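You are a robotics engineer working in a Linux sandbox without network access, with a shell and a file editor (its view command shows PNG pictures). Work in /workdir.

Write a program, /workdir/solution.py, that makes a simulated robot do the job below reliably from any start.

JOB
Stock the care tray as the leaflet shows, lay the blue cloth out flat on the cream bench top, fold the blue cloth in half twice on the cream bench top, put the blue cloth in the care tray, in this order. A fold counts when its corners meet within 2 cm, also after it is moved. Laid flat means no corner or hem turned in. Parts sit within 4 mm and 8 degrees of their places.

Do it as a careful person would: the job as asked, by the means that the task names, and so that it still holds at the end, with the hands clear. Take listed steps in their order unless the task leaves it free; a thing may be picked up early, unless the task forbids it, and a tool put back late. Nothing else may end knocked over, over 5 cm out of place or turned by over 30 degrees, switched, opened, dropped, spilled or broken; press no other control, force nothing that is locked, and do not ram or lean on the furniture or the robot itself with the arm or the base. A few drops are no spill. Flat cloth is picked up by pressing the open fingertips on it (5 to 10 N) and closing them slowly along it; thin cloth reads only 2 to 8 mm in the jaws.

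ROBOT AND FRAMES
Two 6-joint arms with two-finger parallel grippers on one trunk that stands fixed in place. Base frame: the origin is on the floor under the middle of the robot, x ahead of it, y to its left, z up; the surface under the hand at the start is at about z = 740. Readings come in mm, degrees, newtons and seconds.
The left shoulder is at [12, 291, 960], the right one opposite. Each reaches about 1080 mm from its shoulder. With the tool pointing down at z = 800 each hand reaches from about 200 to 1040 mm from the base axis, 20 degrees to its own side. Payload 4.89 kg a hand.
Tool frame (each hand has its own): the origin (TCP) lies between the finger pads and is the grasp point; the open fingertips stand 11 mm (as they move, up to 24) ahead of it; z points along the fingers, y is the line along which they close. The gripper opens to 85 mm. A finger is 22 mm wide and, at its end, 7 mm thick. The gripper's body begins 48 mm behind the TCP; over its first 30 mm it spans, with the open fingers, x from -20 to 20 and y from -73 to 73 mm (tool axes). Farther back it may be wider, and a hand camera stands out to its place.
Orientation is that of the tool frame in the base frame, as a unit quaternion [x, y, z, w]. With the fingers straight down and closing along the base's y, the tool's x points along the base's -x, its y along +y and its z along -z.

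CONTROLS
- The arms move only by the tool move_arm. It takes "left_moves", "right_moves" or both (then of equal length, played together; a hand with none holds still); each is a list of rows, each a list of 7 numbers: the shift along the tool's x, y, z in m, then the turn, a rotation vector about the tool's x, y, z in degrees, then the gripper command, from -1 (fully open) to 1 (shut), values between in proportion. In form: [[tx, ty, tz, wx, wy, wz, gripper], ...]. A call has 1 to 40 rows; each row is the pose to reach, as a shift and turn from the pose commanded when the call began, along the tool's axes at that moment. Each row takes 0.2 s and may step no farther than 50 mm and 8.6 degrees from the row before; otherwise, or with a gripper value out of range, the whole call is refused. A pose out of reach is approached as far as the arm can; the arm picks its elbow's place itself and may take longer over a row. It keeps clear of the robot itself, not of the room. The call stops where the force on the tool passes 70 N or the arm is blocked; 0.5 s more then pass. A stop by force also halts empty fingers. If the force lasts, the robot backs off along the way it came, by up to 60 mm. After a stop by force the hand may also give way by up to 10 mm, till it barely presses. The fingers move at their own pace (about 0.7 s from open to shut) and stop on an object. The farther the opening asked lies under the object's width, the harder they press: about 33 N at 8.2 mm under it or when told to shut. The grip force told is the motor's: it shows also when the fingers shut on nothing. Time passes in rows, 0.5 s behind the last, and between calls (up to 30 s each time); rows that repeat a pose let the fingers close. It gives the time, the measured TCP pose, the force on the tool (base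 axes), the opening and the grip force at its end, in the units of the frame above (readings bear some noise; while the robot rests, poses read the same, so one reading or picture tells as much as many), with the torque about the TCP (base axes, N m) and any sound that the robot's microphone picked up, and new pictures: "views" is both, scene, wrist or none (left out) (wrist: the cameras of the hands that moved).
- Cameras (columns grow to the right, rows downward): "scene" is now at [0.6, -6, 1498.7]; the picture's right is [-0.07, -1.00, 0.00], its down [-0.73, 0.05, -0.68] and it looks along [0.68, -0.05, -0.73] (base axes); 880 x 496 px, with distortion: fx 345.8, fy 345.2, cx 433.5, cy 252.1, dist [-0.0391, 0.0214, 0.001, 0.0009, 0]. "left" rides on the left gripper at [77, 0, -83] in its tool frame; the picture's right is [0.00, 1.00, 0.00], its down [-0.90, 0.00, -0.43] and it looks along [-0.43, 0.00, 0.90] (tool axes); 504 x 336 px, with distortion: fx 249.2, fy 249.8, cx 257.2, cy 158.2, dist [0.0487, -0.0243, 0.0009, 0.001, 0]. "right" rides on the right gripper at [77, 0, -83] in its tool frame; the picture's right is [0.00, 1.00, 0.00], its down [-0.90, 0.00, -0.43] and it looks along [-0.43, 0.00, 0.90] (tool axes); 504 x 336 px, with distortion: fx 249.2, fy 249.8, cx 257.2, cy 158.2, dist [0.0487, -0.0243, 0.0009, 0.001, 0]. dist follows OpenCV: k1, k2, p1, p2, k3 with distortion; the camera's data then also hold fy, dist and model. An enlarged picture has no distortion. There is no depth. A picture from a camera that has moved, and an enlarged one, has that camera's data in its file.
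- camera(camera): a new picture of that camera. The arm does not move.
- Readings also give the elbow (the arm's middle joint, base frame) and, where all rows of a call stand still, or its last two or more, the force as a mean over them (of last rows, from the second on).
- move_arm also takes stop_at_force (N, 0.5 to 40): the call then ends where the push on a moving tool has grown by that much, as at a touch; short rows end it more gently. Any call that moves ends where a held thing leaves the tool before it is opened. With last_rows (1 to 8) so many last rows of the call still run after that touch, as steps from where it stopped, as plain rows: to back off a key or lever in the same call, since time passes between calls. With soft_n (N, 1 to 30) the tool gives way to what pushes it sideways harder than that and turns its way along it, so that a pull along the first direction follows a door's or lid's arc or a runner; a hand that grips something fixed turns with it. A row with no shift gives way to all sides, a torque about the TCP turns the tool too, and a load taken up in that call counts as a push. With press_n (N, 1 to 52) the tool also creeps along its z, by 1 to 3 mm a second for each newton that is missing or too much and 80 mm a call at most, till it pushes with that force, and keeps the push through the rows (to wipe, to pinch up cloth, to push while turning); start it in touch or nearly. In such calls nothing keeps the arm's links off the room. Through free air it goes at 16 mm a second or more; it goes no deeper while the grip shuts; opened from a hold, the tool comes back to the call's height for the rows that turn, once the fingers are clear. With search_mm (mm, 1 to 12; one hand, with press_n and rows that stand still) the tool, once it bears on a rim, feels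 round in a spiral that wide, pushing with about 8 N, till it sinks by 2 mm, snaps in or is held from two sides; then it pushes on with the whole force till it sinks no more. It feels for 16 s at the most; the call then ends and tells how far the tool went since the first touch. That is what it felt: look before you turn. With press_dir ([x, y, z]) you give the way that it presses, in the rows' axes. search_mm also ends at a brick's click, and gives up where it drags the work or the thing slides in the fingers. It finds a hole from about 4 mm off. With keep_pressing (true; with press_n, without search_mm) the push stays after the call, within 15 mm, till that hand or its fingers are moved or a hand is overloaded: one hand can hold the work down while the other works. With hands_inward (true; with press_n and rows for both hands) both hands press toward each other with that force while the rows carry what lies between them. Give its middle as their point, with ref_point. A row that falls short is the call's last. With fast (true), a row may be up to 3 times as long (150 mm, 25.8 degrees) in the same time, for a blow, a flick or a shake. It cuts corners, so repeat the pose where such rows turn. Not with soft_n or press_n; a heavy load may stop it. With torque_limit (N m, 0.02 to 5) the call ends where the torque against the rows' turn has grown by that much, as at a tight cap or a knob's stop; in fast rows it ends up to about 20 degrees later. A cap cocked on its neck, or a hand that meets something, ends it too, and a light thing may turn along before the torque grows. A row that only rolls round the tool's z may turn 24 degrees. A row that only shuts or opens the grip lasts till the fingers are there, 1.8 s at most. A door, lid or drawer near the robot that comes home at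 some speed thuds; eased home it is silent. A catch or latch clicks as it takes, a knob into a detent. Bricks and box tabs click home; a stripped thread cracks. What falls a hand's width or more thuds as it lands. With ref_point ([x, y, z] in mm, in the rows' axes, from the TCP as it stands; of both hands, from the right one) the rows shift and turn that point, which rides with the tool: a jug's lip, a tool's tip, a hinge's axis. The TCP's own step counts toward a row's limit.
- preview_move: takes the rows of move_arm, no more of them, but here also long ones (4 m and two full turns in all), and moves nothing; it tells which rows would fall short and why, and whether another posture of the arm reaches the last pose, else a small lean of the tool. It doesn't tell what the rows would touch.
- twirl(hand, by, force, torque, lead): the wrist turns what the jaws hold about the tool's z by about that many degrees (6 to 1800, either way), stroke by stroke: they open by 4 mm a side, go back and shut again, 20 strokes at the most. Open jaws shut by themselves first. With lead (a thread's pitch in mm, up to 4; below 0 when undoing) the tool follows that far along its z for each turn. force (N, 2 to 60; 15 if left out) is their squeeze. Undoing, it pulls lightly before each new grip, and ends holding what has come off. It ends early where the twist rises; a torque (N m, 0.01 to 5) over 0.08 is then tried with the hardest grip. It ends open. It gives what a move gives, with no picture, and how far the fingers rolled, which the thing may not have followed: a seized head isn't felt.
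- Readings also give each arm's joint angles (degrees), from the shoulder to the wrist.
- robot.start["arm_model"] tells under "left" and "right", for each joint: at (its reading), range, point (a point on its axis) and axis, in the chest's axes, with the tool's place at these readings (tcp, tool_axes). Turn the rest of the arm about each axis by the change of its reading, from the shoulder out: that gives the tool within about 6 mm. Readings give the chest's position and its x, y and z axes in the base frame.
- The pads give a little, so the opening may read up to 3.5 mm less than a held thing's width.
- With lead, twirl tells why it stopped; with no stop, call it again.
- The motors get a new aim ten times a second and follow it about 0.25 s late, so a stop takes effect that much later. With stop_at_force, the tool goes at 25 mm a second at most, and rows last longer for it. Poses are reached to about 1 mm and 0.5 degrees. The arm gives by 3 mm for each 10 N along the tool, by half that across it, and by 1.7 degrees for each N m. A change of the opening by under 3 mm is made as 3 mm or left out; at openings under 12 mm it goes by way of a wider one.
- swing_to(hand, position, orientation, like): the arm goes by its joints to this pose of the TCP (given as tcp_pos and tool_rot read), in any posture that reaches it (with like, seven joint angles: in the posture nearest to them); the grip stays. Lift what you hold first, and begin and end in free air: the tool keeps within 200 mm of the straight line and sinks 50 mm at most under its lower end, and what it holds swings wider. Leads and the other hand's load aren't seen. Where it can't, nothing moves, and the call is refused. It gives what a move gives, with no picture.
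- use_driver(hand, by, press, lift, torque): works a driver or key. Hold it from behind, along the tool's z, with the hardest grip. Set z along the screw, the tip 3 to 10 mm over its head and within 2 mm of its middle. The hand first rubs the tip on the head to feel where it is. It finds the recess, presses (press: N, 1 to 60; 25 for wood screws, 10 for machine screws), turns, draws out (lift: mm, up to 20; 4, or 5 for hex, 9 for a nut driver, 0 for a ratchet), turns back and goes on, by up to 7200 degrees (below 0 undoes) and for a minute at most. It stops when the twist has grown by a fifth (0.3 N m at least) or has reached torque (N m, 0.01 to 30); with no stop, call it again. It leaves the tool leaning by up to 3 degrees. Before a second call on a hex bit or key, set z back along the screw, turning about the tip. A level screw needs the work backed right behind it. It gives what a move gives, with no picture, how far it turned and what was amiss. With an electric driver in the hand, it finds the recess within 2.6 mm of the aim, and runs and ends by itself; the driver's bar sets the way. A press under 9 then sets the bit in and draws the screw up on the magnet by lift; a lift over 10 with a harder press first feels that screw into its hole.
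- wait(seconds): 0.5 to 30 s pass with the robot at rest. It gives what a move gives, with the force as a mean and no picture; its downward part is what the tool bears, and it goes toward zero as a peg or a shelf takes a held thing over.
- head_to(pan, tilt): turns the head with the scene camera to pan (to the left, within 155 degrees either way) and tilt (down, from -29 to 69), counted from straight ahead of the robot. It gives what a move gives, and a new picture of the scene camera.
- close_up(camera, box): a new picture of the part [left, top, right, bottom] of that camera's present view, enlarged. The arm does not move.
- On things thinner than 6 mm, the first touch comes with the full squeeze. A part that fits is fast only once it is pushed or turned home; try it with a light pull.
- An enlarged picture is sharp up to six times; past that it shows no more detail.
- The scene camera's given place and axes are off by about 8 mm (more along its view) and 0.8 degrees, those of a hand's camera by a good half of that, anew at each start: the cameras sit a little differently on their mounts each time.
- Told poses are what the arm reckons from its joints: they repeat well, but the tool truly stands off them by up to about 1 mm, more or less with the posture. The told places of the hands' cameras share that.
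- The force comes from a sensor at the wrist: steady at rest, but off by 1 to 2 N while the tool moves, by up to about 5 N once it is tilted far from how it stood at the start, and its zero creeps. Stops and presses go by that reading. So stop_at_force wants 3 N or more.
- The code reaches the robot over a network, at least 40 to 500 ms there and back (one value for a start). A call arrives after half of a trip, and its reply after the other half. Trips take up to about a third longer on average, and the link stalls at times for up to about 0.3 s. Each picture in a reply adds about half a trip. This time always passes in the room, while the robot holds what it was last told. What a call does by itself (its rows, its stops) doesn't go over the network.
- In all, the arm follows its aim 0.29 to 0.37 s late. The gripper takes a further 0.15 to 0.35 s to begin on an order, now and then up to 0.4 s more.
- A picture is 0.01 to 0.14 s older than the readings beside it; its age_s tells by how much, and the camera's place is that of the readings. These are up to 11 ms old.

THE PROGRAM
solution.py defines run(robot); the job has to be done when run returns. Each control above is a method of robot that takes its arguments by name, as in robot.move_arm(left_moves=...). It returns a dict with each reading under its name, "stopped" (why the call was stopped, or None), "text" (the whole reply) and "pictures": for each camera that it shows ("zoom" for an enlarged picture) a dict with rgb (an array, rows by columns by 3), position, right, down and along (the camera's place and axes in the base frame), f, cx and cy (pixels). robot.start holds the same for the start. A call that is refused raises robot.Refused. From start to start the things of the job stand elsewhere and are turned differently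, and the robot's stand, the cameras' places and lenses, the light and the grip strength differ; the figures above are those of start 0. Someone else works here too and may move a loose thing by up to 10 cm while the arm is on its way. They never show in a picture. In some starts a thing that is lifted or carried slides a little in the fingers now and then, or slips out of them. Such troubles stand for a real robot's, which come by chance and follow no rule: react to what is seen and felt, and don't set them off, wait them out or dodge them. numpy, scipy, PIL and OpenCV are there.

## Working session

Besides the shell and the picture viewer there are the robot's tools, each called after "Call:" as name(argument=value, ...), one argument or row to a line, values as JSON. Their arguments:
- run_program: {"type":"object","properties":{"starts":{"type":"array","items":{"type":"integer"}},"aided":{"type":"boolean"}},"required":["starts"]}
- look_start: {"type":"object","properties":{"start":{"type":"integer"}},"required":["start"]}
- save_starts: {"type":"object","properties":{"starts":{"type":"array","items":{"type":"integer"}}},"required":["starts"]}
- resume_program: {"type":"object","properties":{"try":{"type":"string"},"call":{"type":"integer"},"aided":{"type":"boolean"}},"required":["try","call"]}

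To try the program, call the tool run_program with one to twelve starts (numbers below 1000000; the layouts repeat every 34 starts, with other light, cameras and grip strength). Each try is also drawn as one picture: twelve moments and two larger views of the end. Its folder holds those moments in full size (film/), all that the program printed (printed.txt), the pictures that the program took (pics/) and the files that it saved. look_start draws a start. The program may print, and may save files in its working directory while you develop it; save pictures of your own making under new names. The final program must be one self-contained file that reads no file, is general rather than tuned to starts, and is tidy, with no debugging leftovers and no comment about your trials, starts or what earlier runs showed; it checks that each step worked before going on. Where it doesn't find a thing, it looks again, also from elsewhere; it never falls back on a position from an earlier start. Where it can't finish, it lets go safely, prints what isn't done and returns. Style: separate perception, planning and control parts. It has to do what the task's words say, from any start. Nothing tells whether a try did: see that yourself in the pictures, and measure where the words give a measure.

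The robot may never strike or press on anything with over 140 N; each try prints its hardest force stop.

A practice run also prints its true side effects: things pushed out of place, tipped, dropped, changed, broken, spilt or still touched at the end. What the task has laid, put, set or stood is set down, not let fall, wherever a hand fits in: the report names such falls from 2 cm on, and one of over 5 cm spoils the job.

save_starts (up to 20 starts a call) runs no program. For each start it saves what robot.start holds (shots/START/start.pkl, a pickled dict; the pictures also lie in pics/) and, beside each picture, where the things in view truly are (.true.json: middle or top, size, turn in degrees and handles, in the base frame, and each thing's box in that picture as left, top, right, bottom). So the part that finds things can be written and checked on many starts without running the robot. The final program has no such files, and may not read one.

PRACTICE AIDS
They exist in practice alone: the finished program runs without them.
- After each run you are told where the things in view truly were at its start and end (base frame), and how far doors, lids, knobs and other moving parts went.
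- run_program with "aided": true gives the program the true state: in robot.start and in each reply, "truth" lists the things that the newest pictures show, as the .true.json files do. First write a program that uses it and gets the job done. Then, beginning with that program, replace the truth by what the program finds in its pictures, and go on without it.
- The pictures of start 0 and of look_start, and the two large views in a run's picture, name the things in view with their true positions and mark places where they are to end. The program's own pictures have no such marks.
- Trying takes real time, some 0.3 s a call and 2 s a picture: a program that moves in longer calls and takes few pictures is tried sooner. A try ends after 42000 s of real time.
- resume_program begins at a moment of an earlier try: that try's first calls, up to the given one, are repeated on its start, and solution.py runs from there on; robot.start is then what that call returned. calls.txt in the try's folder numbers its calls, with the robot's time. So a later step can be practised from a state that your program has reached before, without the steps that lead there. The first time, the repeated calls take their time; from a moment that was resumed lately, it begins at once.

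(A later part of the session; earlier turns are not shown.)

```bash
cd /workdir && cat src/e_items.py && sed -n 1,150p src/b_things.py && ls runs | tail -15
```

```text
# An item's place: the middle of its bottom and the direction from there to its top.
Item = namedtuple("Item", "kind foot axis")


def colour_maps(view, reference, kind):
    shade = shades(cv2.GaussianBlur(view.rgb, (0, 0), 0.8), reference)
    return {colour: likeness(shade, colour).astype(np.float32) for colour in {band[4] for band in kind.bands} | {"white"}}


def item_scores(view, maps, kind, feet, axis):
    """How well each of the item's colours is seen, and no more of it beside the item, for each of the feet."""
    def seen(colour, points):
        pixels = view.project(points).astype(np.float32)
        return ndimage.map_coordinates(maps[colour], pixels.T[::-1], order=0, cval=0.0)

    sight = view.eye - (feet + axis * kind.height / 2)
    across = sight - np.outer(sight @ axis, axis)
    sideways = np.linalg.norm(across, axis=1)
    toward = across / np.maximum(sideways, 1.0)[:, None]
    side = np.cross(axis, toward)
    slant = np.clip((sideways - kind.radius) / np.linalg.norm(sight, axis=1) * 5 - 1, 0, 1)
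    facing = np.clip(sight @ axis / np.linalg.norm(sight, axis=1) * 2.5, 0, 1)
    top, top_radius, top_colour = feet + axis * kind.height, kind.bands[-1][3], kind.bands[-1][4]
    samples = [(top_colour, 2 * facing,
                np.mean([seen(top_colour, top + 0.6 * top_radius * way) for way in (toward, -toward, side, -side)], 0),
                np.max([seen(top_colour, top + (top_radius + 4) * way) for way in (-toward, side, -side)], 0))]
    for low, high, low_radius, high_radius, colour in kind.bands:
        for height in np.linspace(low, high, 2 + int((high - low) / 13))[:-1] + min(7.0, (high - low) / 4):
            middle, labelled = feet + axis * height, kind.label and kind.label[0] - 6 < height < kind.label[1] + 12
            surface = [middle + (low_radius + high_radius) / 2 * (0.85 * toward + 0.5 * way) for way in (side, -side)]
            own = np.mean([np.maximum(seen(colour, each), 0.6 * seen("white", each) if labelled else 0) for each in surface], 0)
            spill = np.max([seen(colour, middle + (low_radius + 4) * way) for way in (side, -side)], 0)
            samples.append((colour, np.maximum(slant, low_radius != high_radius) * (0.4 if labelled else 1.0), own, spill))
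    scores = view.shows(top) * view.shows(feet + axis * kind.height / 2) * 1.0
    colours = {band[4] for band in kind.bands}
    for colour in colours:
        weights, own, spill = np.array([sample[1:] for sample in samples if sample[0] == colour]).swapaxes(0, 1)
        fit = ((weights * own * (1 - spill * (0.5 if colour == "white" else 1))).sum(0) + 0.1) / (weights.sum(0) + 0.3)
        scores = scores * fit ** (1 / len(colours))
    return scores


def spot_item(views, references, kind, middles, axes):
    """The score and the item for the best of the offered middles and axes."""
    pixels = views[0].project(middles)
    middles = middles[((pixels > 0) & (pixels < views[0].size)).all(1)]
    maps = [colour_maps(view, reference, kind) for view, reference in zip(views, references)]
    best = (0.0, None)
    for axis in axes if len(middles) else ():
        feet = middles - axis * kind.height / 2
        scores = np.mean([item_scores(view, each, kind, feet, axis) for view, each in zip(views, maps)], 0)
        if scores.max() > best[0]:
            best = (float(scores.max()), Item(kind, feet[np.argmax(scores)], axis))
    return best


def postures(kind, places):
    """Middles and axes for an item that stands on the places, for one that lies on them, and for one that leans."""
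    yaws = range(0, 360, 15)
    yield places + UP * kind.height / 2, [UP]
    yield places + UP * kind.radius, [heading(yaw) for yaw in yaws]
    yield (np.vstack([places * (1, 1, 0) + UP * (BENCH_Z + height) for height in range(22, 60, 6)]),
           [direction(yaw, rise) for yaw in yaws for rise in (-42, -28, -14, 14, 28, 42, 56, 70)])


def item_contour(item, eye):
    """Points on the item's outline as seen from the eye, with the directions across that outline."""
    kind, foot, axis = item
    level = float((eye - foot) @ axis)
    across = eye - foot - level * axis
    toward = unit(across)
    side = cross(axis, toward)
    points, normals = [], []

    def rim(height, radius, near):
        edge = math.acos(min(radius / max(norm(across), 1.0), 1.0))
        for angle in np.linspace(-0.8, 0.8, 17) * (edge if near else math.pi - edge) + (0 if near else math.pi):
            radial = math.cos(angle) * toward + math.sin(angle) * side
            points.append(foot + axis * height + radial * radius)
            normal = unit(cross(cross(axis, radial), points[-1] - eye))
            normals.append(normal if normal @ radial > 0 else -normal)

    for low, high, radius, high_radius, _ in kind.bands:
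        if radius == high_radius and norm(across) > 1.5 * radius:
            near = radius / norm(across)
            for sign in (-1, 1):
                radial = near * toward + sign * math.sqrt(1 - near * near) * side
                for height in np.linspace(low + 3, high - 3, 3 + int((high - low) / 6)):
                    points.append(foot + axis * height + radial * radius)
                    normals.append(radial)
    first, last = kind.bands[0], kind.bands[-1]
    rim(kind.height - 0.5, last[3] - 0.4, level < kind.height)
    if norm(across) > 1.5 * kind.radius:
        rim(0.7, first[2] - 0.4, level > 0)
        if last[4] != first[4]:
            rim(last[0], last[2], True)
    return np.array(points), np.array(normals)


def contour_offsets(view, tray, item, reach):
    """Points of the item's outline that the tray does not hide, their normals, how far off the edges are, and their steps."""
    points, normals = item_contour(item, view.eye)
    pixels, steps = find_edges(view, points, normals, reach)
    rays = view.rays(pixels)
    rays *= (((points - view.eye) * rays).sum(1) / (rays * rays).sum(1))[:, None]
    seen = ~tray.hides(points, view.eye)
    return points[seen], normals[seen], ((view.eye + rays - points) * normals).sum(1)[seen], steps[seen]


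def fit_item(views, tray, item, shift, tilt):
    """Fits the item's outline. shift and tilt, by the base's axes, say how far it may be from the guess.

    Returns the item and the share of its outline that was found."""
    trust = 0.3 / np.r_[shift, np.radians(tilt) * np.ones(3)]
    moved = np.zeros(6)
    for reach in (5.0, 3.0, 1.5, 1.0):
        seen = [contour_offsets(view, tray, item, reach) for view in views]
        points, normals, offsets, steps = map(np.concatenate, zip(*seen))
        middle = item.foot + item.axis * item.kind.hold
        design = np.hstack([normals, np.cross(points - middle, normals)])
        clear = np.clip(steps / 0.06, 0, 1) * (steps > 0.012)
        change = robust_step(design, offsets, clear, trust, moved, reach * np.array([2.0, 1.0, 0.5, 0.25, 0.25]))
        moved += change
        axis = unit(rotation(np.degrees(change[3:])) @ item.axis)
        item = Item(item.kind, middle + change[:3] - axis * item.kind.hold, axis)
    return item, np.sum((abs(offsets - design @ change) < 0.6) & (steps > 0.012)) / max(len(steps), 20 * len(views))


def middle_of(item):
    return item.foot + item.axis * item.kind.height / 2


def lie_of(item):
    return Placed(middle_of(item), bearing(item.axis))


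def upright(item):
    return rise_of(item.axis) > 82


def locate_item(views, references, tray, guess, middles):
    """The item near the guess or with one of the middles, and the share of its outline that is seen."""
    kind, yaw, rise = guess.kind, bearing(guess.axis), rise_of(guess.axis)
    if upright(guess):
        axes, freedom = [UP], ((6, 6, 0.2), 0.1)
    elif abs(rise) < 5 or len(views) == 1:
        axes, freedom = [direction(yaw + turn, rise) for turn in range(-12, 13, 4)], ((6, 6, 0.2), (0.3, 0.3, 10))
    else:
        axes = [direction(yaw + turn, rise + more) for turn in range(-12, 13, 6) for more in range(-10, 11, 5)]
        middles, freedom = np.vstack([middles + UP * height for height in range(-6, 7, 3)]), ((6, 6, 6), 10)
    best = (0.0, None, 0.0)
    for start in filter(None, (guess, spot_item(views, references, kind, middles, axes)[1])):
        sight = unit(at(start.foot - views[0].eye if upright(start) else start.axis))
        for shift in (0, -6, 6, -12, 12):
            item, share = fit_item(views, tray, start._replace(foot=start.foot + shift * sight), *freedom)
            score = share > best[2] - 0.15 and spot_item(views, references, kind, middle_of(item)[None], [item.axis])[0]
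            if score > 0.2 and share + 0.7 * score > best[0]:
                best = (share + 0.7 * score, item, share)
    return best[1:]


def label_votes(view, reference, item):
    """For each degree round the item: up to +1 where this view shows its label, down to -1 where its bare body."""
    kind = item.kind
    _, outward = ring(item.foot, kind.radius, 360)
    heights = np.linspace(*kind.label[:2], 14)
    shade = shades(view.colours(item.foot + (kind.radius + 0.7) * outward + heights[:, None, None] * UP), reference)
    colourless = np.exp(-0.5 * ((shade[..., 1] / 0.08) ** 2 + (shade[..., 2] / 0.14) ** 2))
    white = np.nan_to_num(colourless * np.interp(shade[..., 0], (-0.72, -0.52), (0, 1)))
    squarely = outward @ unit(view.eye - item.foot - UP * heights.mean())
    return (2 * np.percentile(white, 85, axis=0) - 1) * np.clip(squarely * 4 - 0.6, 0, 1)


def label_bearing(kind, votes):
    """The middle of the label, and by how many votes it leads over other bearings."""
    fits = ndimage.convolve1d(votes, np.ones(kind.label[2]), mode="wrap")
    best = int(np.argmax(fits))
    return float(best), fits[best] - fits[abs(wrap(np.arange(360) - best)) > 12].max()


def item_skin(view, item):
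    """How the colours change along the item's side that faces the camera, by height and angle."""
    kind, foot, axis = item
    toward = unit(cross(cross(axis, view.eye - foot), axis))
    heights, angles = np.arange(-1.5, kind.height + 5), np.radians(np.arange(-36, 37, 6))
    radii = np.interp(heights, [z for band in kind.bands for z in band[:2]], [r for band in kind.bands for r in band[2:4]])
    outward = np.outer(np.cos(angles), toward) + np.outer(np.sin(angles), cross(axis, toward))
    seen = tones(view.colours(foot + heights[:, None, None] * axis + radii[:, None, None] * outward))
    return seen[3:] - seen[:-3]


def item_slide(view, item, skin):
    """How far the item has slid along its axis, away from its top, since its skin was seen."""
    slides = np.arange(-6.0, min(item.kind.height - item.kind.hold + 18, 40))
    errors = [np.nanmean(abs(item_skin(view, item._replace(foot=item.foot - slide * item.axis)) - skin)[3:]) for slide in slides]
    return float(slides[np.nanargmin(errors * np.where(slides, 1.3 + 0.01 * abs(slides), 1))])


def right_way_round(views, item):
    """The item, or the same with its ends swapped if the joint under its cap is seen at the other end."""
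    kind, joint = item.kind, item.kind.bands[-1][0]

    def evidence(each):
        changes = [abs(item_skin(view, each)[joint - 3:joint + 4].mean(2)) for view in views]
        return np.percentile(np.nan_to_num(changes).max(1), 10)

    if upright(item) or kind.bands[0][4] != kind.bands[-1][4]:
        return item
    return max(item, Item(kind, item.foot + kind.height * item.axis, -item.axis), key=evidence)


# ======================================================================================
# The things of the job
# ======================================================================================

# bands: (from height, to height, radius at the lower end, at the upper end, colour);
# hole: its place in the tray; hold: height of the grasp;
# label: lower and upper end of its white field, and the angle that it spans.
Kind = namedtuple("Kind", "name radius height bands hole hold label")

LEAFLET_ORDER = (
    Kind("worktop oil bottle", 20.0, 106.0,
         ((0, 77, 20, 20, "brown"), (77, 91, 20, 10, "brown"), (91, 106, 10.5, 10.5, "black")),
         (105.0, 78.0), 65.0, (30, 50, 151)),
    Kind("wood soap bottle", 16.0, 98.0,
         ((0, 72, 16, 16, "green"), (72, 83, 16, 10, "green"), (83, 98, 10.5, 10.5, "white")),
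         (105.0, 26.0), 58.0, (30, 51, 151)),
    Kind("beeswax jar", 24.0, 52.0,
         ((0, 39, 23.5, 23.5, "gold"), (39, 52, 24, 24, "gold")), (105.0, -31.0), 51.0, (7, 23, 149)),
    Kind("touch-up stick", 10.5, 70.0,
         ((0, 50, 10.5, 10.5, "red"), (50, 70, 10.5, 10.5, "red")), (79.0, -87.0), 60.0, None),
    Kind("touch-up pen", 7.0, 72.0,
         ((0, 52, 7, 7, "white"), (52, 72, 7, 7, "black")), (131.0, -87.0), 62.0, None),
)

BENCH_Z = 740.0
BENCH_WIDTH, BENCH_DEPTH = 1300.0, 800.0


class Placed:
    """Something that stands on the bench: u runs along its yaw, v to the left of that."""

    def __init__(self, centre, yaw):
        self.centre, self.yaw = np.array(centre, float), float(yaw)
        self.axes = np.array([heading(yaw), heading(yaw + 90), UP])

    def point(self, u, v, height=0.0):
        return self.centre + np.array([u, v, height], float) @ self.axes

    def local(self, points):
        return (np.asarray(points, float) - self.centre) @ self.axes.T

    def box_distance(self, points, low, high):
        """Distance from a box given in own axes; negative inside."""
        local = self.local(points)
        out = np.maximum(np.array(low) - local, local - np.array(high))
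        return np.linalg.norm(np.maximum(out, 0), axis=-1) + np.minimum(out.max(-1), 0)


def moved_with(poses, before, after):
    """The poses, as they lie to a thing that has been moved."""
    turn = after.axes.T @ before.axes
    return [Pose(after.point(*before.local(pose.p)), turn @ pose.R) for pose in poses]


class Bench(Placed):
    """Placed by the middle of its front edge."""

    def inset(self, points):
        """How far the points lie inside the top's edges."""
        local = self.local(points)
        return np.minimum(np.minimum(local[..., 0], BENCH_DEPTH - local[..., 0]),
                          BENCH_WIDTH / 2 - abs(local[..., 1]))

    def distance(self, points):
        return self.box_distance(points, (0, -BENCH_WIDTH, -BENCH_Z), (BENCH_DEPTH, BENCH_WIDTH, 0))


class Leaflet(Placed):
    """Placed by the middle of its foot; it leans back toward its yaw."""
    WIDTH, LEAN = 420.0, 27.0
    # Its pictures: across, up the sheet, half width, half height, and how brown they are.
    PICTURES = ((153, 190, 36, 16, 1.0), (51, 190, 36, 16, 0.5), (-51, 190, 36, 16, 0.5), (-153, 195, 48, 35, 0.55),
                (153, 70, 48, 33, 0.5), (51, 72, 46, 30, 0.5), (-51, 70, 36, 16, 1.0), (-153, 64, 45, 33, 1.1))

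    @classmethod
    def pattern(cls):
        """Points of the sheet and round it in own axes, and how brown each is."""
        across, up = np.mgrid[-250:251:12.5, -20:290:12.5].reshape(2, -1)
        brown = sum(shade * ((abs(across - v) <= width) & (abs(up - h) <= height))
                    for v, h, width, height, shade in cls.PICTURES)
        lean = math.radians(cls.LEAN)
        return np.column_stack([up * math.sin(lean), across, up * math.cos(lean)]), brown

    def distance(self, points):
        lean, local = math.radians(self.LEAN), self.local(points)
        before = local[..., 2] * math.sin(lean) - local[..., 0] * math.cos(lean)
        return np.maximum(before, self.box_distance(points, (0, -self.WIDTH / 2, -50), (200, self.WIDTH / 2, 275)))


class Tray(Placed):
    """u runs from the open compartment to the block with the holes."""
    HALF = (155.0, 112.0)
    WALL, RIM, BLOCK_TOP, FLOOR = 8.0, 40.0, 30.0, 6.0
    BLOCK_FROM, PLAY = 55.0, 1.0

    def hole(self, kind, height=BLOCK_TOP):
        return self.point(*kind.hole, height)

    def compartment(self):
        return self.point((self.BLOCK_FROM - self.HALF[0] + self.WALL) / 2, 0, self.FLOOR)

    def footprint_distance(self, points):
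        return self.box_distance(points, (-self.HALF[0], -self.HALF[1], -1e3), (*self.HALF, 1e3))

    def holds(self, points):
        """Whether all the points lie over the compartment."""
        return self.footprint_distance(points).max() < 2 - self.WALL and self.local(points)[:, 0].max() < self.BLOCK_FROM + 2

    def support(self, points):
        """Height over the bench of what lies under the points."""
        block = self.local(points)[..., 0] > self.BLOCK_FROM
        return np.where(self.footprint_distance(points) < 0, np.where(block, self.BLOCK_TOP, self.FLOOR), 0.0)

    def hides(self, points, eye):
        sights = (eye - points) / np.linalg.norm(eye - points, axis=1)[:, None]
        return self.distance(points + np.arange(0, 50, 6)[:, None, None] * sights).min(0) < 2

    def distance(self, points):
        (u, v), wall = self.HALF, self.WALL
        boxes = (((self.BLOCK_FROM, -v, -50), (u, v, self.BLOCK_TOP)), ((-u, -v, -50), (wall - u, v, self.RIM)),
                 ((-u, -v, -50), (self.BLOCK_FROM, wall - v, self.RIM)),
                 ((-u, v - wall, -50), (self.BLOCK_FROM, v, self.RIM)))
        return np.min([self.box_distance(points, *box) for box in boxes], 0)

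    @classmethod
    def outline(cls, empty):
        """Points on the top edges in own axes, their outward directions, and which are rims of holes."""
        points, outward, rims = [], [], []
        for kind in empty:
            rim = ring(np.array([*kind.hole, cls.BLOCK_TOP]), kind.radius + cls.PLAY, 32)
            points += list(rim[0])
            outward += list(rim[1])
            rims += [True] * 32
        (u, v), edges = cls.HALF, []
        for side in (-1, 1):
            for inset in (0, cls.WALL):
                edges.append(((25 - u, side * (v - inset), cls.RIM), (40, side * (v - inset), cls.RIM), (0, side, 0)))
            edges.append(((65, side * v, cls.BLOCK_TOP), (u - 10, side * v, cls.BLOCK_TOP), (0, side, 0)))
        edges += [((inset - u, 25 - v, cls.RIM), (inset - u, v - 25, cls.RIM), (-1, 0, 0)) for inset in (0, cls.WALL)]
        edges.append(((u, 10 - v, cls.BLOCK_TOP), (u, v - 10, cls.BLOCK_TOP), (1, 0, 0)))
        for first, last, direction in edges:
            points += list(np.linspace(first, last, 16))
            outward += [direction] * 16
            rims += [False] * 16
        return np.array(points), np.array(outward, float), np.array(rims)


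CLOTH_SIDE = 290.0
107_start166
107_start167
107_start168
109_start169
109_start170
109_start171
109_start172
109_start173
109_start174
109_start175
109_start176
109_start177
109_start178
109_start179
109_start180
```

```bash
cd /workdir && cat src/q_cloth.py
```

```text
# Seconds after which the cloth is given up, and those that a new beginning with it takes.
TIME_ALLOWED, TIME_PER_ATTEMPT = 7200.0, 800.0


def part(stations, first, last):
    return {hand: poses[first:last] for hand, poses in stations.items()}


class ClothHandling:
    """Looks at the cloth, pinches it and lays it down."""

    def __init__(self, control, survey):
        self.control, self.survey, self.world, self.arms = control, survey, control.world, control.arms
        self.near = None

    def time_left(self):
        return TIME_ALLOWED - self.control.state["clock"]

    def find(self):
        """Finds the cloth anywhere on the bench, from the head."""
        control, world = self.control, self.world
        control.rest()
        for aside in (0, 350, -350):
            view = control.turn_head(world.bench.point(250, aside))
            points = spot_cloth(view, self.survey.reference(view), world.bench)
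            if points is not None:
                return at(points.mean(0), BENCH_Z)
        raise Trouble("the blue cloth was not found")

    def look(self, distance=480, height=2.0):
        """The cloth's whole outline, from a hand's camera."""
        control, views = self.control, []
        for attempt in range(5):
            if self.near is None:
                self.near, views = self.find(), []
            hand = self.survey.overlook(self.near, distance + 20 * attempt, sights=(-18, -28, -5))
            if hand:
                box = self.near + 0.45 * distance * np.array([(x, y, 0) for x in (-1, 1) for y in (-1, 1)])
                whole = control.look(hand)
                views = [control.enlarge(whole, box), whole] + views
                outline = see_cloth(views, [self.survey.reference(view) for view in views], self.near, self.world.bench,
                                    BENCH_Z + height)
                if outline.whole:
                    self.near = at(outline.centre, BENCH_Z)
                    show(outline, views)
                    self.survey.watch_tray(whole)
                    self.survey.watch_edge(whole, self.near)
                    return outline
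            self.near = at(outline.centre, BENCH_Z) if hand and outline.area > 4000 else None
        raise Trouble("the blue cloth could not be seen whole")

    def peer(self, outline, way):
        """A close look at the corner that points toward a bearing."""
        control, corner, view = self.control, outline.corner_toward(way), outline.view
        for hand, pose in plan_peering(self.arms, self.world, corner.point(-15, 0), corner.yaw)[:6]:
            control.rest([OTHER[hand]])
            if not control.travel(hand, pose, FULL_OPENING):
                view = control.look_closely(hand, corner.point(-15, 0), 42)
                break
        report_peer(self, outline, view, corner)
        return CloseCorner(view, self.survey.reference(view), corner)

    def hover(self, poses, opening, height=HOVER):
        """Brings the hands over their poses; a hand without one goes to rest."""
        control = self.control
        control.rest([hand for hand in HANDS if hand not in poses])
        goals = {hand: Pose(pose.p + UP * height, pose.R) for hand, pose in poses.items()}
        for aside in (0, 90, 180):
            for hand in sorted(goals, key=lambda hand: norm(control.pose(hand).p - goals[hand].p)):
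                back = unit(at(self.arms[hand].base - goals[hand].p)) + UP * 0.3
                control.travel(hand, Pose(goals[hand].p + aside * back, goals[hand].R), opening)
            stations = {hand: [control.pose(hand), goals[hand]] for hand in goals}
            if (max(norm(first.p - last.p) for first, last in stations.values()) < 1.1 * aside + 5
                    and clear_way(self.arms, self.world, stations)):
                if not (aside and control.move({hand: [goal] for hand, goal in goals.items()})):
                    return True
        self.world.shunned += poses.values()
        note("NOHOVER")
        return False

    def unmoved(self, outline):
        """Whether the hands' cameras see the flat cloth where it was."""
        views = [self.control.look(hand) for hand in HANDS]
        return outline.agrees(views, [self.survey.reference(view) for view in views])

    def pinch(self, poses, opening, force=6, thickness=2.0):
        """Presses the open fingertips on the cloth and closes them. True if all hands have some of it."""
        control = self.control
        control.move({hand: [Pose(pose.p + UP * thickness, pose.R)] for hand, pose in poses.items()}, 18)
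        control.play({hand: [control.pose(hand)] * 4 for hand in poses}, dict.fromkeys(poses, [opening] * 3 + [0.0]),
                     press_n=force)
        control.play({hand: [Pose(control.pose(hand).p + UP * 4, control.pose(hand).R)] * 3 for hand in poses})
        note("pinched", [(hand, control.opening(hand), control.state[hand + "_grip_force"], lean_of(poses[hand])) for hand in poses])
        return self.holding(poses)

    def holding(self, hands):
        return all(self.control.asked[hand] < 1 < self.control.opening(hand) + 0.1 for hand in hands)

    def release(self, hands, opening=36.0, force=None):
        """Opens the fingers and lifts them; pressing while they open smooths out what they have gathered."""
        control = self.control
        if force:
            control.play({hand: [control.pose(hand)] * 3 for hand in hands}, dict.fromkeys(hands, (0.0, 0.0, opening)),
                         press_n=force)
        else:
            control.grip(hands, opening)
        control.lift(hands, 60, 20)

    def follow(self, stations, pace=30.0):
        """Carries the cloth through the stations. False if a hand has lost it or was stopped."""
        stopped = self.control.move(stations, pace)
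        if stopped or not self.holding(stations): note("LOST", [self.control.opening(hand) for hand in stations])
        return not stopped and self.holding(stations)

    def shift(self, outline, stations):
        """Pins all layers of the cloth under the fingertips and slides it. False if it was left as it lay."""
        control = self.control
        if not (self.hover({hand: poses[0] for hand, poses in stations.items()}, 0.0) and self.unmoved(outline)):
            return False
        stations = {hand: [Pose(pose.p + UP * 6, pose.R) for pose in poses] for hand, poses in stations.items()}
        control.move(part(stations, 0, 1), 18)
        for first in range(0, len(stations["left"]) - 1, 11):
            if self.press_along(part(stations, first, first + 12)):
                break
        note("SHIFT", len(stations["left"]), [(lean_of(p[0]), lean_of(p[-1]), control.pose(h).p - p[-1].p) for h, p in stations.items()])
        control.lift(HANDS, 50, 25)
        return True

    def press_along(self, stations):
        """Presses the fingertips down and takes them through the stations in one call. Returns why it stopped early, or None."""
        legs = {hand: list(zip(poses, poses[1:])) for hand, poses in stations.items()}
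        longest = max(apart(first.p, last.p) for first, last in itertools.chain(*legs.values()))
        count, paths = min(34 // len(legs["left"]), 2 + int(longest / 7)), {}
        for hand, poses in stations.items():
            path = [pose for leg in legs[hand] for pose in self.arms[hand].between(*leg, count)]
            paths[hand] = [poses[0]] * 4 + path + [poses[-1]] * 2
        return self.control.play(paths, press_n=14)


class Spreading(ClothHandling):
    """Lays the cloth out flat."""

    def __init__(self, control, survey):
        super().__init__(control, survey)
        self.site = self.lines = self.planned_for = None
        self.marks, self.missed, self.random = [], [], np.random.default_rng(0)

    def choose_site(self):
        if self.planned_for is not self.world.tray:
            self.site, self.planned_for = plan_site(self.arms, self.world), self.world.tray
            if self.site is None:
                raise Trouble("there is no room to spread the cloth")
            self.lines = trail_lines(self.arms, self.world, self.site)
            note("site", self.site.centre, self.site.yaw)

    def lay_flat(self):
        """Returns the outline of the flat cloth. Handling creases it, so less is asked of it with each round."""
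        self.world.heap, areas, leeway, scrapes, uncurled = None, [], 2.5, 0, False
        while self.time_left() > 0:
            outline = self.smooth(self.look())
            if outline.is_open():
                if not uncurled and outline.is_flat(WIDEST_LEEWAY) and self.uncurl(outline):
                    uncurled = True
                    continue
                if outline.is_flat(leeway):
                    note("FLAT")
                    return outline
                leeway = min(leeway + 1, WIDEST_LEEWAY)
                if scrapes < 2 and self.scrape(outline, scrapes > 0):
                    scrapes += 1
                    continue
            self.choose_site()
            areas = areas + [outline.area] if len(self.marks) == 2 else []
            stuck = len(areas) >= 3 and areas[-1] < min(1.05 * max(areas[:-2]), 0.75 * CLOTH_SIDE ** 2)
            choices = choose_tips(outline, self.marks, self.missed, stuck, self.random)
            if scrapes == 2 and outline.is_open():
                choices = crease_first(outline, choices)
            scrapes, uncurled = 0, False
            if not any(self.spread(outline, choice) if len(choice) == 2 else self.trail(*choice[0]) for choice in choices):
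                raise Trouble("the cloth is out of reach")
        raise Trouble("the cloth is not laid out flat")

    def smooth(self, outline):
        """Draws the corners of an open cloth outward till it is flat. Returns its outline."""
        done = []
        while len(done) < 4 and outline.is_open():
            corners = outline.corners()
            if outline.is_flat() and not any(unsmoothed(corners, done)):
                break
            held = np.mean([mark.point for mark in self.marks], 0) if self.marks and not done else None
            plans = ((side, plan_smoothing(self.arms, self.world, outline, side, pull))
                     for side in smoothing_order(corners, held, done) for pull in (12, 4, 0))
            side, stations = next((plan for plan in plans if plan[1]), (0, None))
            if not stations:
                break
            done.append(bearing(corners[(side + 1) % 4] - corners[side]) - 90)
            note("SMOOTH", done[-1], own() is not None and [int(np.argmin(np.linalg.norm(own() - p[0].p, axis=1))) for p in stations.values()], apart(*[p.p for p in stations["left"][1:]]))
            if self.hover({hand: poses[0] for hand, poses in stations.items()}, 0.0) and self.unmoved(outline):
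                self.slide(stations)
            outline = self.look()
        return outline

    def slide(self, stations):
        """Slides the fingertips to their second station under a light push, skims on to their third, and pats there."""
        control = self.control
        control.move({hand: [Pose(poses[0].p + UP * 3, poses[0].R)] for hand, poses in stations.items()}, 18)
        shifts = {hand: poses[1].p - poses[0].p for hand, poses in stations.items()}
        shares = np.r_[0, 0, np.linspace(0, 1, 2 + int(max(map(norm, shifts.values())) / 5)), 1]
        control.play({hand: [Pose(control.pose(hand).p + share * shift, control.pose(hand).R) for share in shares]
                      for hand, shift in shifts.items()}, press_n=3)
        control.move({hand: [Pose(control.pose(hand).p + pose.p - poses[1].p + UP * 4.5, pose.R) for pose in poses[1:]]
                      for hand, poses in stations.items()}, 8)
        control.play({hand: [control.pose(hand)] * 3 for hand in stations}, press_n=6)
        control.lift(stations, 50, 25)

    def uncurl(self, outline):
        """Bends back the corners that curl up, by gathering them a little between the fingertips. False if none does."""
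        control, (wide, narrow) = self.control, UNCURLING
        curled = [corner for corner in outline.corners()
                  if self.peer(outline, bearing(corner - outline.centre)).height(outline) > HIGHEST_TIP]
        for corner in curled:
            stations = plan_uncurling(self.arms, self.world, outline, corner)
            note("UNCURL", bool(stations))
            if stations and self.hover({hand: poses[0] for hand, poses in stations.items()}, wide) and self.unmoved(outline):
                control.move(part(stations, 0, 1), 18)
                control.move(part(stations, 1, None), 8)
                for openings in ((wide, wide, wide, narrow), (narrow, narrow, wide)):
                    control.play({hand: [control.pose(hand)] * len(openings) for hand in stations},
                                 dict.fromkeys(stations, openings), press_n=6)
                control.lift(stations, 60, 20)
        return bool(curled)

    def scrape(self, outline, again):
        """Lets a corner or a hem that is tucked under hang over the front edge and draws it back, which turns it out.

        False if nothing is tucked under or there is no way to."""
        arms, world, (ear, sides) = self.arms, self.world, outline.tuck(again)
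        lanes = plan_lanes(arms, world, outline.centre, CLOTH_SIDE, CLOTH_SIDE, plan_fold) if sides else []
        shifts = [plan_shift(arms, world, np.roll(outline.corners(), -side, 0), lane) for side in sides for lane in lanes[:1]]
        note("SCRAPE", ear, sides, lanes, [bool(s) for s in shifts])
        if not any(shifts):
            return False
        self.marks = []
        if self.shift(outline, min(filter(None, shifts), key=lambda shift: shift[0])[1]):
            self.near, overhang = world.bench.point(HALF, lanes[0]), 1.4 * max(ear, 20) + 18
            outline = self.look()
            corners = np.array([outline.whole_corner(corner) for corner in corners_from(outline, world.bench.yaw + 180)])
            pull = abs(world.bench.local(corners[:2])[:, 0]).max() < 45 and plan_pull(arms, world, corners, overhang)
            if pull and self.shift(outline, pull[1]):
                outline = self.look()
                draw = plan_draw_back(arms, world, corners_from(outline, world.bench.yaw + 180), overhang + 25)
                if draw:
                    self.shift(outline, draw[1])
        return True

    def take(self, stations, opening):
        """Pinches the cloth at the first stations. If that fails, notes where, and lets go."""
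        control = self.control
        firsts = {hand: poses[0] for hand, poses in stations.items()}
        if self.hover(firsts, opening) and self.pinch(firsts, opening):
            self.missed, self.marks = [], []
            return True
        self.missed += [poses[0].p for hand, poses in stations.items() if not self.holding([hand])]
        shut = [hand for hand in stations if control.asked[hand] < 1]
        if shut:
            self.release(shut, opening)
        return False

    def trail(self, tip, belief):
        """Takes the cloth by a tip and trails it out on the bench. False if there is no way to."""
        stations = plan_trail(self.arms, self.world, self.lines, bite(self.world, tip, 20))
        note("TRAIL", tip.point, tip.angle, belief, stations and list(stations))
        if stations and self.take(stations, TRAIL.opening):
            self.trail_along(stations, belief)
        return bool(stations)

    def trail_along(self, stations, belief):
        (hand, poses), = stations.items()
        laid = self.follow({hand: poses[1:-3]}) and self.follow({hand: poses[-3:]}, 25)
        if not laid and self.holding([hand]):
            self.lower(hand)
        self.release([hand])
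        self.marks = [Mark(at(poses[-1].p, BENCH_Z), belief)] if laid else []
        self.near = at(poses[-1].p + poses[-3].p, 2 * BENCH_Z) / 2 if laid else None

    def lower(self, hand):
        """Brings the cloth that a hand holds down on the bench."""
        control = self.control
        control.travel(hand, plan_heaping(self.arms[hand], self.world, control.pose(hand)), pace=25)
        now = control.pose(hand)
        control.move({hand: [Pose(at(now.p, min(now.p[2], BENCH_Z + HOVER)), now.R)]}, 25, stop_at_force=15)

    def recover(self):
        """After a carry has gone wrong: one hand lets go, and the other trails out what it still holds."""
        control = self.control
        keeper = max(HANDS, key=lambda hand: self.holding([hand]))
        control.grip([OTHER[keeper]], PINCH_OPENING)
        control.lift([OTHER[keeper]], 60)
        control.rest([OTHER[keeper]])
        self.choose_site()
        stations = self.holding([keeper]) and plan_trail_on(self.arms, self.world, self.lines, keeper, control.pose(keeper))
        note("RECOVER", keeper, bool(stations))
        if stations:
            self.trail_along(stations, 0.5)
        else:
            if self.holding([keeper]):
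                self.lower(keeper)
            self.release([keeper])
            self.near, self.marks = None, []

    def spread(self, outline, choice):
        """Takes the cloth by two tips, draws it taut and lays it on the site. False if there is no way to."""
        tips = [tip for tip, _ in choice]
        stations = plan_spread(self.arms, self.world, self.site, outline, tips)
        note("SPREAD", [(tip.point[:2], tip.angle, belief) for tip, belief in choice], apart(tips[0].point, tips[1].point), bool(stations))
        if stations and self.take(stations, SPREAD.opening):
            down = (self.follow({hand: poses[1:-3] for hand, poses in stations.items()})
                    and self.stretch({hand: poses[-4:] for hand, poses in stations.items()}))
            if down and self.follow({hand: poses[1:] for hand, poses in down.items()}, 25):
                self.release(HANDS, 48.0, 5)
                self.near = self.site.centre
                for hand, poses in stations.items():
                    belief = min(choice, key=lambda each: apart(each[0].point, poses[0].p))[1]
                    self.marks.append(Mark(at(down[hand][-1].p, BENCH_Z), belief))
            else:
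                self.recover()
        return bool(stations)

    def stretch(self, stations):
        """Parts the hands till the cloth pulls on them. Returns the stations for that span, or None if it is lost."""
        control = self.control
        slack = control.force("right") - control.force("left")
        for _ in range(15):
            wider = self.widened(stations, 6)
            if not wider:
                break
            control.move({hand: poses[:1] * 2 for hand, poses in wider.items()})
            tension = (control.force("right") - control.force("left") - slack) @ self.site.axes[1] / 2
            if not self.holding(HANDS):
                return None
            if tension < 1.5:
                stations = wider
            if tension > 0.6:
                break
        note("   tension", _, apart(stations["left"][-1].p, stations["right"][-1].p), tension if wider else None, control.opening("left"), control.opening("right"))
        return stations

    def widened(self, stations, extra):
        """The stations with the hands farther apart, by moving the hand that has more room. None if neither has."""
        options = []
        for hand, side in (("left", 1), ("right", -1)):
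            poses = [Pose(pose.p + side * extra * self.site.axes[1], pose.R) for pose in stations[hand]]
            room = min(min(self.arms[hand].slack(pose) for pose in poses), free_margin(self.world, at(poses[-1].p, BENCH_Z)) - 20)
            options.append((room, dict(stations, **{hand: poses})))
        room, wider = max(options, key=lambda option: option[0])
        return wider if room > 2 else None


class Folding(Spreading):
    """Folds the flat cloth twice and lays it in the tray."""
    STEPS = ("lay the cloth out flat", "fold it in half", "fold it in half again", "put it in the tray")

    def __init__(self, control, survey):
        super().__init__(control, survey)
        self.steps_done, self.turned = 0, 0.0

    def run(self):
        while True:
            try:
                return self.go_through()
            except Botched as botch:
                if self.time_left() < TIME_PER_ATTEMPT:
                    raise
                note("BOTCHED", botch)
                print(f"Beginning again with the cloth: {botch}.")

    def go_through(self):
        self.steps_done, self.marks = 0, []
        outline, ahead = self.lay_flat(), self.world.bench.yaw
        self.steps_done = 1
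        outline = self.fold(outline, [ahead + 150, ahead + 210], 480)
        self.check(outline.is_oblong(HALF, CLOTH_SIDE, 17) and self.corners_meet(outline, ahead + 45, ahead - 45),
                   "the corners of the first fold do not meet")
        outline = self.fold(outline, [ahead + 90, ahead - 90], 400)
        self.check(outline.is_oblong(HALF, HALF, 11.5) and self.corners_meet(outline, ahead + wrap(self.turned) / 2),
                   "the corners of the second fold do not meet")
        outline, tips = self.stow(outline, self.turned)
        self.check(outline.is_oblong(HALF, HALF, 15) and self.world.tray.holds(outline.points)
                   and self.corners_meet(outline, tips), "it does not lie folded in the tray")

    def corners_meet(self, outline, *ways):
        return all(self.peer(outline, way).spread() < WIDEST_SPREAD for way in ways)

    def hangs_together(self, left, right):
        """Whether the head sees no loose layer on the folded cloth that hangs from these two points."""
        view, frame = self.control.look("scene"), Placed((left + right) / 2, bearing(left - right) - 90)
        note("SAG", sag_of(view, self.survey.reference(view), frame))
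        return sag_of(view, self.survey.reference(view), frame) < DEEPEST_SAG

    def check(self, good, fault):
        if not good:
            raise Botched(fault)
        self.steps_done += 1

    def bring_to_edge(self, outline, sides, planner, distance):
        """Slides the cloth till a side that faces one of the bearings overhangs.

        Returns its outline, and its corners as if none of them drooped."""
        arms, world, lanes = self.arms, self.world, None
        for _ in range(5):
            choices = [corners_from(outline, side) for side in sides]
            insets = world.bench.local(choices[0][:2])[:, 0]
            if lanes and abs(insets - 12).max() < 20:
                pulled = choices[0] - np.outer(insets[[0, 1, 1, 0]] + OVERHANG, world.bench.axes[0])
                pull = planner(arms, world, pulled) and plan_pull(arms, world, choices[0])
                if pull and self.shift(outline, pull[1]):
                    outline = self.look(distance)
                    return outline, np.vstack([pulled[:2], corners_from(outline, sides[0])[2:]])
                lanes = lanes[1:] + lanes[:1]
            lanes = lanes or plan_lanes(arms, world, outline.centre, *side_lengths(choices[0])[:2], planner)
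            shifts = [(plan_shift(arms, world, corners, lane), side)
                      for corners, side in zip(choices, sides) for lane in lanes[:1]]
            if not any(shift for shift, _ in shifts):
                world.shunned = []
                raise Botched("the cloth cannot be slid to the bench's edge")
            (_, stations), side = min((each for each in shifts if each[0]), key=lambda each: each[0][0])
            if self.shift(outline, stations):
                sides, self.turned = [world.bench.yaw + 180], self.turned + wrap(world.bench.yaw + 180 - side)
                self.near = world.bench.point(apart(*choices[0][1:3]) / 2, lanes[0])
            outline = self.look(distance)
            report("shifted", world.bench, outline)
        raise Botched("the cloth does not stay at the bench's edge")

    def take_hem(self, outline, sides, planner, distance):
        """Brings a side of the cloth to the edge and clasps it. Returns the planner's plan and the cloth's corners."""
        self.turned = 0.0
        for _ in range(4):
            outline, corners = self.bring_to_edge(outline, sides, planner, distance)
            plan = planner(self.arms, self.world, corners)
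            if plan and self.clasp(outline, plan):
                self.world.shunned = []
                return plan, corners
            outline, sides = self.look(distance), [self.world.bench.yaw + 180]
        raise Botched("the hands do not get hold of the hem")

    def clasp(self, outline, plan):
        """Takes the overhanging hem between the fingers. Unless both hands have it, they back out again."""
        control = self.control
        note("CLASP", plan.cost, self.world.bench.local(corners_from(outline, self.world.bench.yaw + 180))[:, :2].round(), "true", bl())
        if not (self.hover({hand: poses[0] for hand, poses in plan.coming.items()}, CLOSING[0], 0) and self.unmoved(outline)):
            return False
        stopped = control.move(part(plan.coming, 1, 2), 30) or control.move(part(plan.coming, 2, None), 9)
        if not stopped:
            note("scooped", ["%.0f/%.0f" % (math.degrees(math.asin(q[0].R[:, 2] @ self.world.bench.axes[1])), math.degrees(math.acos(abs(q[0].R[2, 1])))) for q in plan.going.values()])
            control.play({hand: poses + poses[-1:] for hand, poses in plan.closing.items()},
                         dict.fromkeys(HANDS, np.r_[CLOSING[1:], 0, 0]))
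            note("clasped", [(control.opening(h), norm(control.force(h))) for h in HANDS], bl(True))
            if self.holding(HANDS):
                return True
        self.world.shunned += [plan.going[hand][0] for hand in HANDS if not self.holding([hand])]
        if not stopped:
            control.play({hand: poses[::-1] for hand, poses in plan.closing.items()}, dict.fromkeys(HANDS, CLOSING[::-1]))
        control.move({hand: poses[1::-1] for hand, poses in plan.coming.items()}, 12)
        return False

    def carry(self, stations, pace):
        if not self.follow(stations, pace):
            self.recover()
            raise Botched("it has slipped from the fingers")

    def let_go(self, plan):
        self.control.move(part(plan.leaving, 0, 1), 2.1, dict.fromkeys(HANDS, PARTING))
        self.control.move(part(plan.leaving, 1, None), 8)

    def fold(self, outline, sides, distance):
        """Folds the cloth in half, from a side that faces one of the bearings. Returns its outline."""
        control = self.control
        plan, corners = self.take_hem(outline, sides, plan_fold, distance)
        self.carry(part(plan.going, 1, -2), 22)
        for hand, corner, side in (("left", corners[3], 1), ("right", corners[2], -1)):
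            view = control.look(hand)
            drift = corner_drift(view, self.survey.reference(view), corner, self.world.bench.yaw + 45 * side)
            note("PIC", _N[0], "drift", drift, bl())
            for poses in (plan.going, plan.leaving):
                poses[hand] = [Pose(pose.p + drift, pose.R) for pose in poses[hand]]
        self.follow(part(plan.going, -2, None), 14)
        note("down", bl(True))
        self.let_go(plan)
        self.near = np.average(corners, 0, (1, 1, 3, 3))
        outline = self.look(0.8 * distance)
        report("fold", self.world.bench, outline); note("at", bl())
        return outline

    def stow(self, outline, side):
        """Lays the folded cloth in the compartment, held by the side that faces so far round from its far one.

        Returns its outline, and the bearing of the corner between those two sides."""
        world = self.world
        plan, _ = self.take_hem(outline, [world.bench.yaw + side], plan_stowing, 300)
        self.carry(part(plan.going, 1, -DESCENT), 22)
        planned_for = world.tray
        self.survey.glance_at_tray()
        if not self.hangs_together(*(plan.going[hand][-1 - DESCENT].p for hand in ("left", "right"))):
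            self.recover()
            raise Botched("a layer of it hangs loose")
        if world.tray is not planned_for:
            for hand, poses in itertools.product(HANDS, (plan.going, plan.leaving)):
                poses[hand] = moved_with(poses[hand][-1 - DESCENT:], planned_for, world.tray)
            if not clear_way(self.arms, world, {hand: plan.going[hand] + plan.leaving[hand] for hand in HANDS}):
                self.recover()
                raise Botched("the tray has been moved")
        self.carry(part(plan.going, -1 - DESCENT, -2), 14)
        self.follow(part(plan.going, -2, None), 10)
        hung()
        self.let_go(plan)
        self.near = at(world.tray.compartment(), BENCH_Z)
        outline = self.look(330, 10)
        left = bearing(plan.going["left"][-1].p - plan.going["right"][-1].p)
        report("stow", self.world.bench, outline)
        return outline, left + 90 - wrap(side) / 2
```

```bash
cd /workdir && ls runs/109_start171 && ls runs/109_start171/pics | grep png | head -90 | tr '\n' ' ' && cat exp/t_cal.py && cat exp/t_109.py | head -80 && head -c 3000 runs/109_start171/calls.txt
```

```text
calls.txt
film
film.png
pics
printed.txt
solution.py
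000_left.png 000_right.png 000_scene.png 003_scene.png 004_scene.png 005_scene.png 006_zoom.png 009_left.png 010_zoom.png 012_left.png 013_zoom.png 016_left.png 017_zoom.png 019_left.png 020_zoom.png 023_left.png 024_zoom.png 026_left.png 027_zoom.png 031_right.png 032_zoom.png 035_right.png 036_zoom.png 038_right.png 039_zoom.png 042_right.png 043_zoom.png 045_right.png 046_zoom.png 049_right.png 050_zoom.png 052_scene.png 053_zoom.png 054_scene.png 055_scene.png 056_zoom.png 058_right.png 059_zoom.png 062_right.png 063_zoom.png 065_right.png 066_zoom.png 072_right.png 073_zoom.png 076_right.png 077_zoom.png 079_right.png 080_zoom.png 081_right.png 082_zoom.png 090_right.png 091_zoom.png 093_right.png 094_zoom.png 097_right.png 098_zoom.png 104_right.png 105_zoom.png 107_right.png 108_zoom.png 111_right.png 112_zoom.png 113_right.png 114_zoom.png 121_right.png 122_zoom.png 124_right.png 125_zoom.png 128_right.png 129_zoom.png 131_right.png 132_zoom.png 138_right.png 139_zoom.png 141_right.png 142_zoom.png 148_right.png 150_right.png 151_zoom.png 154_right.png 155_zoom.png 157_right.png 158_zoom.png 161_right.png 162_zoom.png 164_right.png 165_zoom.png 167_right.png 168_zoom.png 174_right.png import glob,json,sys,os,numpy as np
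from PIL import Image
exec(''.join(open(f).read() for f in sorted(glob.glob('/workdir/src/[a-x]_*.py'))))
def note(*a): pass
np.set_printoptions(precision=1,suppress=True,linewidth=200)
def load(f,cam):
    d=json.load(open(f[:-4]+'.json')); d['rgb']=np.array(Image.open(f).convert('RGB')); return View(d,cam,np.zeros(6))
def views_of(run):
    fs=sorted(glob.glob(run+'/pics/*.png'),key=lambda f:(int(os.path.basename(f).split('_')[0]),f)); out=[]
    for a,b in zip(fs,fs[1:]):
        if b.endswith('zoom.png'):
            cam=os.path.basename(a)[:-4].split('_')[1]; out.append((a,b,cam))
            if cam=='scene' and len(out)>3: break
    return out
if __name__=='__main__':
    run=sys.argv[1]; vs=views_of(run)
    whole=load(vs[0][0],'scene'); bench=find_bench(whole); ref=bench_colour(whole); rough=spot_tray(whole,bench,ref); close=load(vs[0][1],'scene')
    s,tray=max((match_holes(close,Tray(rough.centre,rough.yaw+t),LEAFLET_ORDER,25,7) for t in(0,180)),key=lambda m:m[0]); print(s,tray.centre,tray.yaw)
    tray=fit_tray([close],[tray],LEAFLET_ORDER,{'scene':np.zeros(6)})[0]; print(tray.centre,tray.yaw)
    for a,b,cam in vs[1:]:
        v=load(b,cam); s,g=match_holes(v,tray,LEAFLET_ORDER,40,4)
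        print(cam,round(s,2),g.centre,round(g.yaw,1),[round(match_holes(v,Tray(tray.centre+UP*dz,tray.yaw),LEAFLET_ORDER,40,4)[0],2) for dz in(-20,-10,10,20)])
import numpy as np
D={169:([628,-159,-89],[[708,-263,-89],[656,-264,-88],[599,-265,-89],[541,-240],[544,-293]],[[556,-179,747],[564,-178,754],[560,-187,751],[557,-179,748]]),
170:([657,-251,-94],[[727,-361,-94],[675,-358,-95],[618,-353,-94],[564,-323],[561,-375]],[[576,-268,751],[583,-275,749],[577,-273,749],[576,-269,747]]),
171:([660,-220,-90],[[738,-325,-91],[685,-325,-82],[629,-325,-90],[573,-299],[573,-351]],[[588,-243,760],[587,-246,750],[586,-249,747],[584,-246,747]]),
172:([654,-105,-93],[[728,-214,-91],[675,-211,-94],[619,-208,-93],[564,-180],[561,-231]],[[583,-132,747],[583,-127,755],[575,-121,752],[577,-117,755]]),
173:([660,20,-84],[[748,-75,-83],[697,-81,-86],[640,-87,-85],[582,-67],[587,-119]],[[588,-11,751],[589,-12,748],[589,-12,747],[587,-5,747]]),
174:([640,-70,-96],[[707,-183,-97],[655,-177,-95],[598,-172,-96],[546,-140],[541,-192]],[[568,-89,754],[572,-90,753],[567,-92,753],[567,-89,747]]),
175:([641,-109,94],[[556,-9,92],[608,-6,94],[666,-2,95],[722,-24],[720,28]],[[571,-222,747],[586,-225,759],[576,-230,755],[571,-221,748]]),
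176:([684,-161,-91],[[760,-266,-91],[708,-266,-91],[650,-265,-90],[596,-239],[595,-291]],[[606,-180,750],[618,-177,754],[611,-187,752],[607,-177,750]]),
177:([670,-243,-86],[[755,-343,-86],[703,-346,-86],[646,-350,-83],[588,-328],[593,-380]],[[592,-270,748],[605,-271,753],[599,-279,749],[593,-269,749]]),
178:([705,-209,-91],[[781,-316,-92],[729,-314,-91],[672,-313,-91],[617,-287],[616,-339]],[[628,-232,750],[631,-232,751],[629,-223,751],[629,-234,747]]),
179:([716,-127,-86],[[801,-225,-85],[749,-230,-87],[692,-233,-86],[635,-212],[638,-263]],[[645,-159,750],[645,-150,748],[643,-156,748],[652,-152,760]]),
180:([647,-115,-86],[[732,-215,-86],[680,-218,-86],[624,-222,-86],[566,-201],[569,-251]],[[572,-136,766],[567,-143,747],[570,-142,753],[576,-146,753]])}
L={}
for s,(t,I,C) in D.items():
    a=np.radians(t[2]); R=np.array([[np.cos(a),np.sin(a)],[-np.sin(a),np.cos(a)]]); L[s]=np.array([R@(np.array(i[:2])-t[:2]) for i in I])
M=np.median(list(L.values()),0)
for s,(t,I,C) in D.items():
    C=np.array(C,float); G=C[:,None]-C; print(s,'corner gap %.1f (level %.1f)'%(np.linalg.norm(G,axis=2).max(),np.linalg.norm(G[...,:2],axis=2).max()),'| part offset %.1f'%np.linalg.norm(L[s]-M,axis=1).max(),'| yaw',max(abs(i[2]-t[2]) for i in I[:3]))
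1 1.8 s move_arm
2 4.6 s move_arm
3 5.7 s head_to
4 7.2 s head_to
5 7.7 s camera
6 8.0 s close_up
7 14.0 s move_arm
8 14.2 s camera
9 14.4 s close_up
10 17.3 s move_arm
11 17.4 s camera
12 17.5 s close_up
13 20.2 s move_arm
14 20.3 s camera
15 20.4 s close_up
16 22.9 s move_arm
17 23.0 s camera
18 23.2 s close_up
19 25.9 s move_arm
20 26.0 s camera
21 26.1 s close_up
22 29.0 s move_arm
23 29.1 s camera
24 29.3 s close_up
25 34.7 s move_arm
26 37.5 s move_arm
27 37.6 s camera
28 37.8 s close_up
29 40.5 s move_arm
30 40.6 s camera
31 40.8 s close_up
32 43.6 s move_arm
33 43.7 s camera
34 43.9 s close_up
35 46.4 s move_arm
36 46.5 s camera
37 46.6 s close_up
38 49.3 s move_arm
39 49.4 s camera
40 49.5 s close_up
41 52.2 s move_arm
42 52.4 s camera
43 52.5 s close_up
44 56.9 s move_arm
45 57.1 s camera
46 57.2 s close_up
47 57.8 s camera
48 58.4 s camera
49 58.6 s close_up
50 61.8 s move_arm
51 61.9 s camera
52 62.6 s close_up
53 64.7 s move_arm
54 64.8 s camera
55 65.4 s close_up
56 67.4 s move_arm
57 67.5 s camera
58 67.6 s close_up
59 69.0 s move_arm
60 72.6 s move_arm
61 73.6 s move_arm
62 75.8 s move_arm
63 76.1 s camera
64 76.2 s close_up
65 77.9 s move_arm
66 78.0 s camera
67 78.1 s close_up
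68 80.6 s move_arm
69 80.7 s camera
70 80.8 s close_up
71 81.0 s camera
72 81.1 s close_up
73 82.4 s move_arm
74 83.4 s move_arm
75 86.1 s move_arm
76 87.5 s move_arm
77 89.1 s move_arm
78 89.2 s camera
79 89.3 s close_up
80 91.8 s move_arm
81 91.9 s camera
82 92.3 s close_up
83 95.5 s move_arm
84 95.6 s camera
85 95.7 s close_up
86 96.9 s move_arm
87 100.5 s move_arm
88 101.5 s move_arm
89 103.6 s move_arm
90 103.7 s camera
91 103.8 s close_up
92 105.5 s move_arm
93 105.6 s camera
94 105.7 s close_up
95 109.0 s move_arm
96 109.1 s camera
97 109.3 s close_up
98 109.4 s camera
99 109.5 s close_up
100 110.8 s move_arm
101 111.8 s move_arm
102 114.3 s move_arm
103 115.7 s move_arm
104 117.1 s move_arm
105 117.2 s camera
106 117.3 s close_up
107 119.4 s move_arm
108 119.5 s camera
109 119.9 s close_up
110 121.9 s move_arm
111 122.0 s camera
112 122.4 s close_up
113 124.4 s move_arm
114 124.6 s camera
115 124.7 s close_up
116 126.0 s move_arm
117 128.0 s move_arm
118 129.0 s move_arm
119 131.1 s move_arm
120 131.2 s camera
121 131.4 s close_up
122 133.0 s move_arm
123 133.1 s camera
124 133.2 s close_up
125 135.0 s move_arm
126 136.6 s move_arm
127 137.8 s move_arm
128 139.7 s move_arm
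129 139.8 s camera
130 142.3 s move_arm
131 142.4 s camera
132 142.6 s close_up
133 144.0 s move_arm
134 144.1 s camera
135 144.3 s close_up
136 146.7 s move_arm
137 146.8 s camera
138 147.0 s close_up
139 156.7 s move_arm
140 156.8 s camera
141 157.2 s close_up
142 159.1 s move_arm
143 159.2 s camera
144 159.6 s close_up
145 161.7 s move_arm
146 161.8 s camera
147 161.9 s close_up
148 163.2 s move_arm
149 165.3 s move_arm
150 166.3 s move_arm
151 168.5 s move_arm
152 168.6 s camera
153 168.7 s close_up
154 170.4 s move_arm
155 170.5 s camera
156 170.6 s close_up
157 174.7 s move
```

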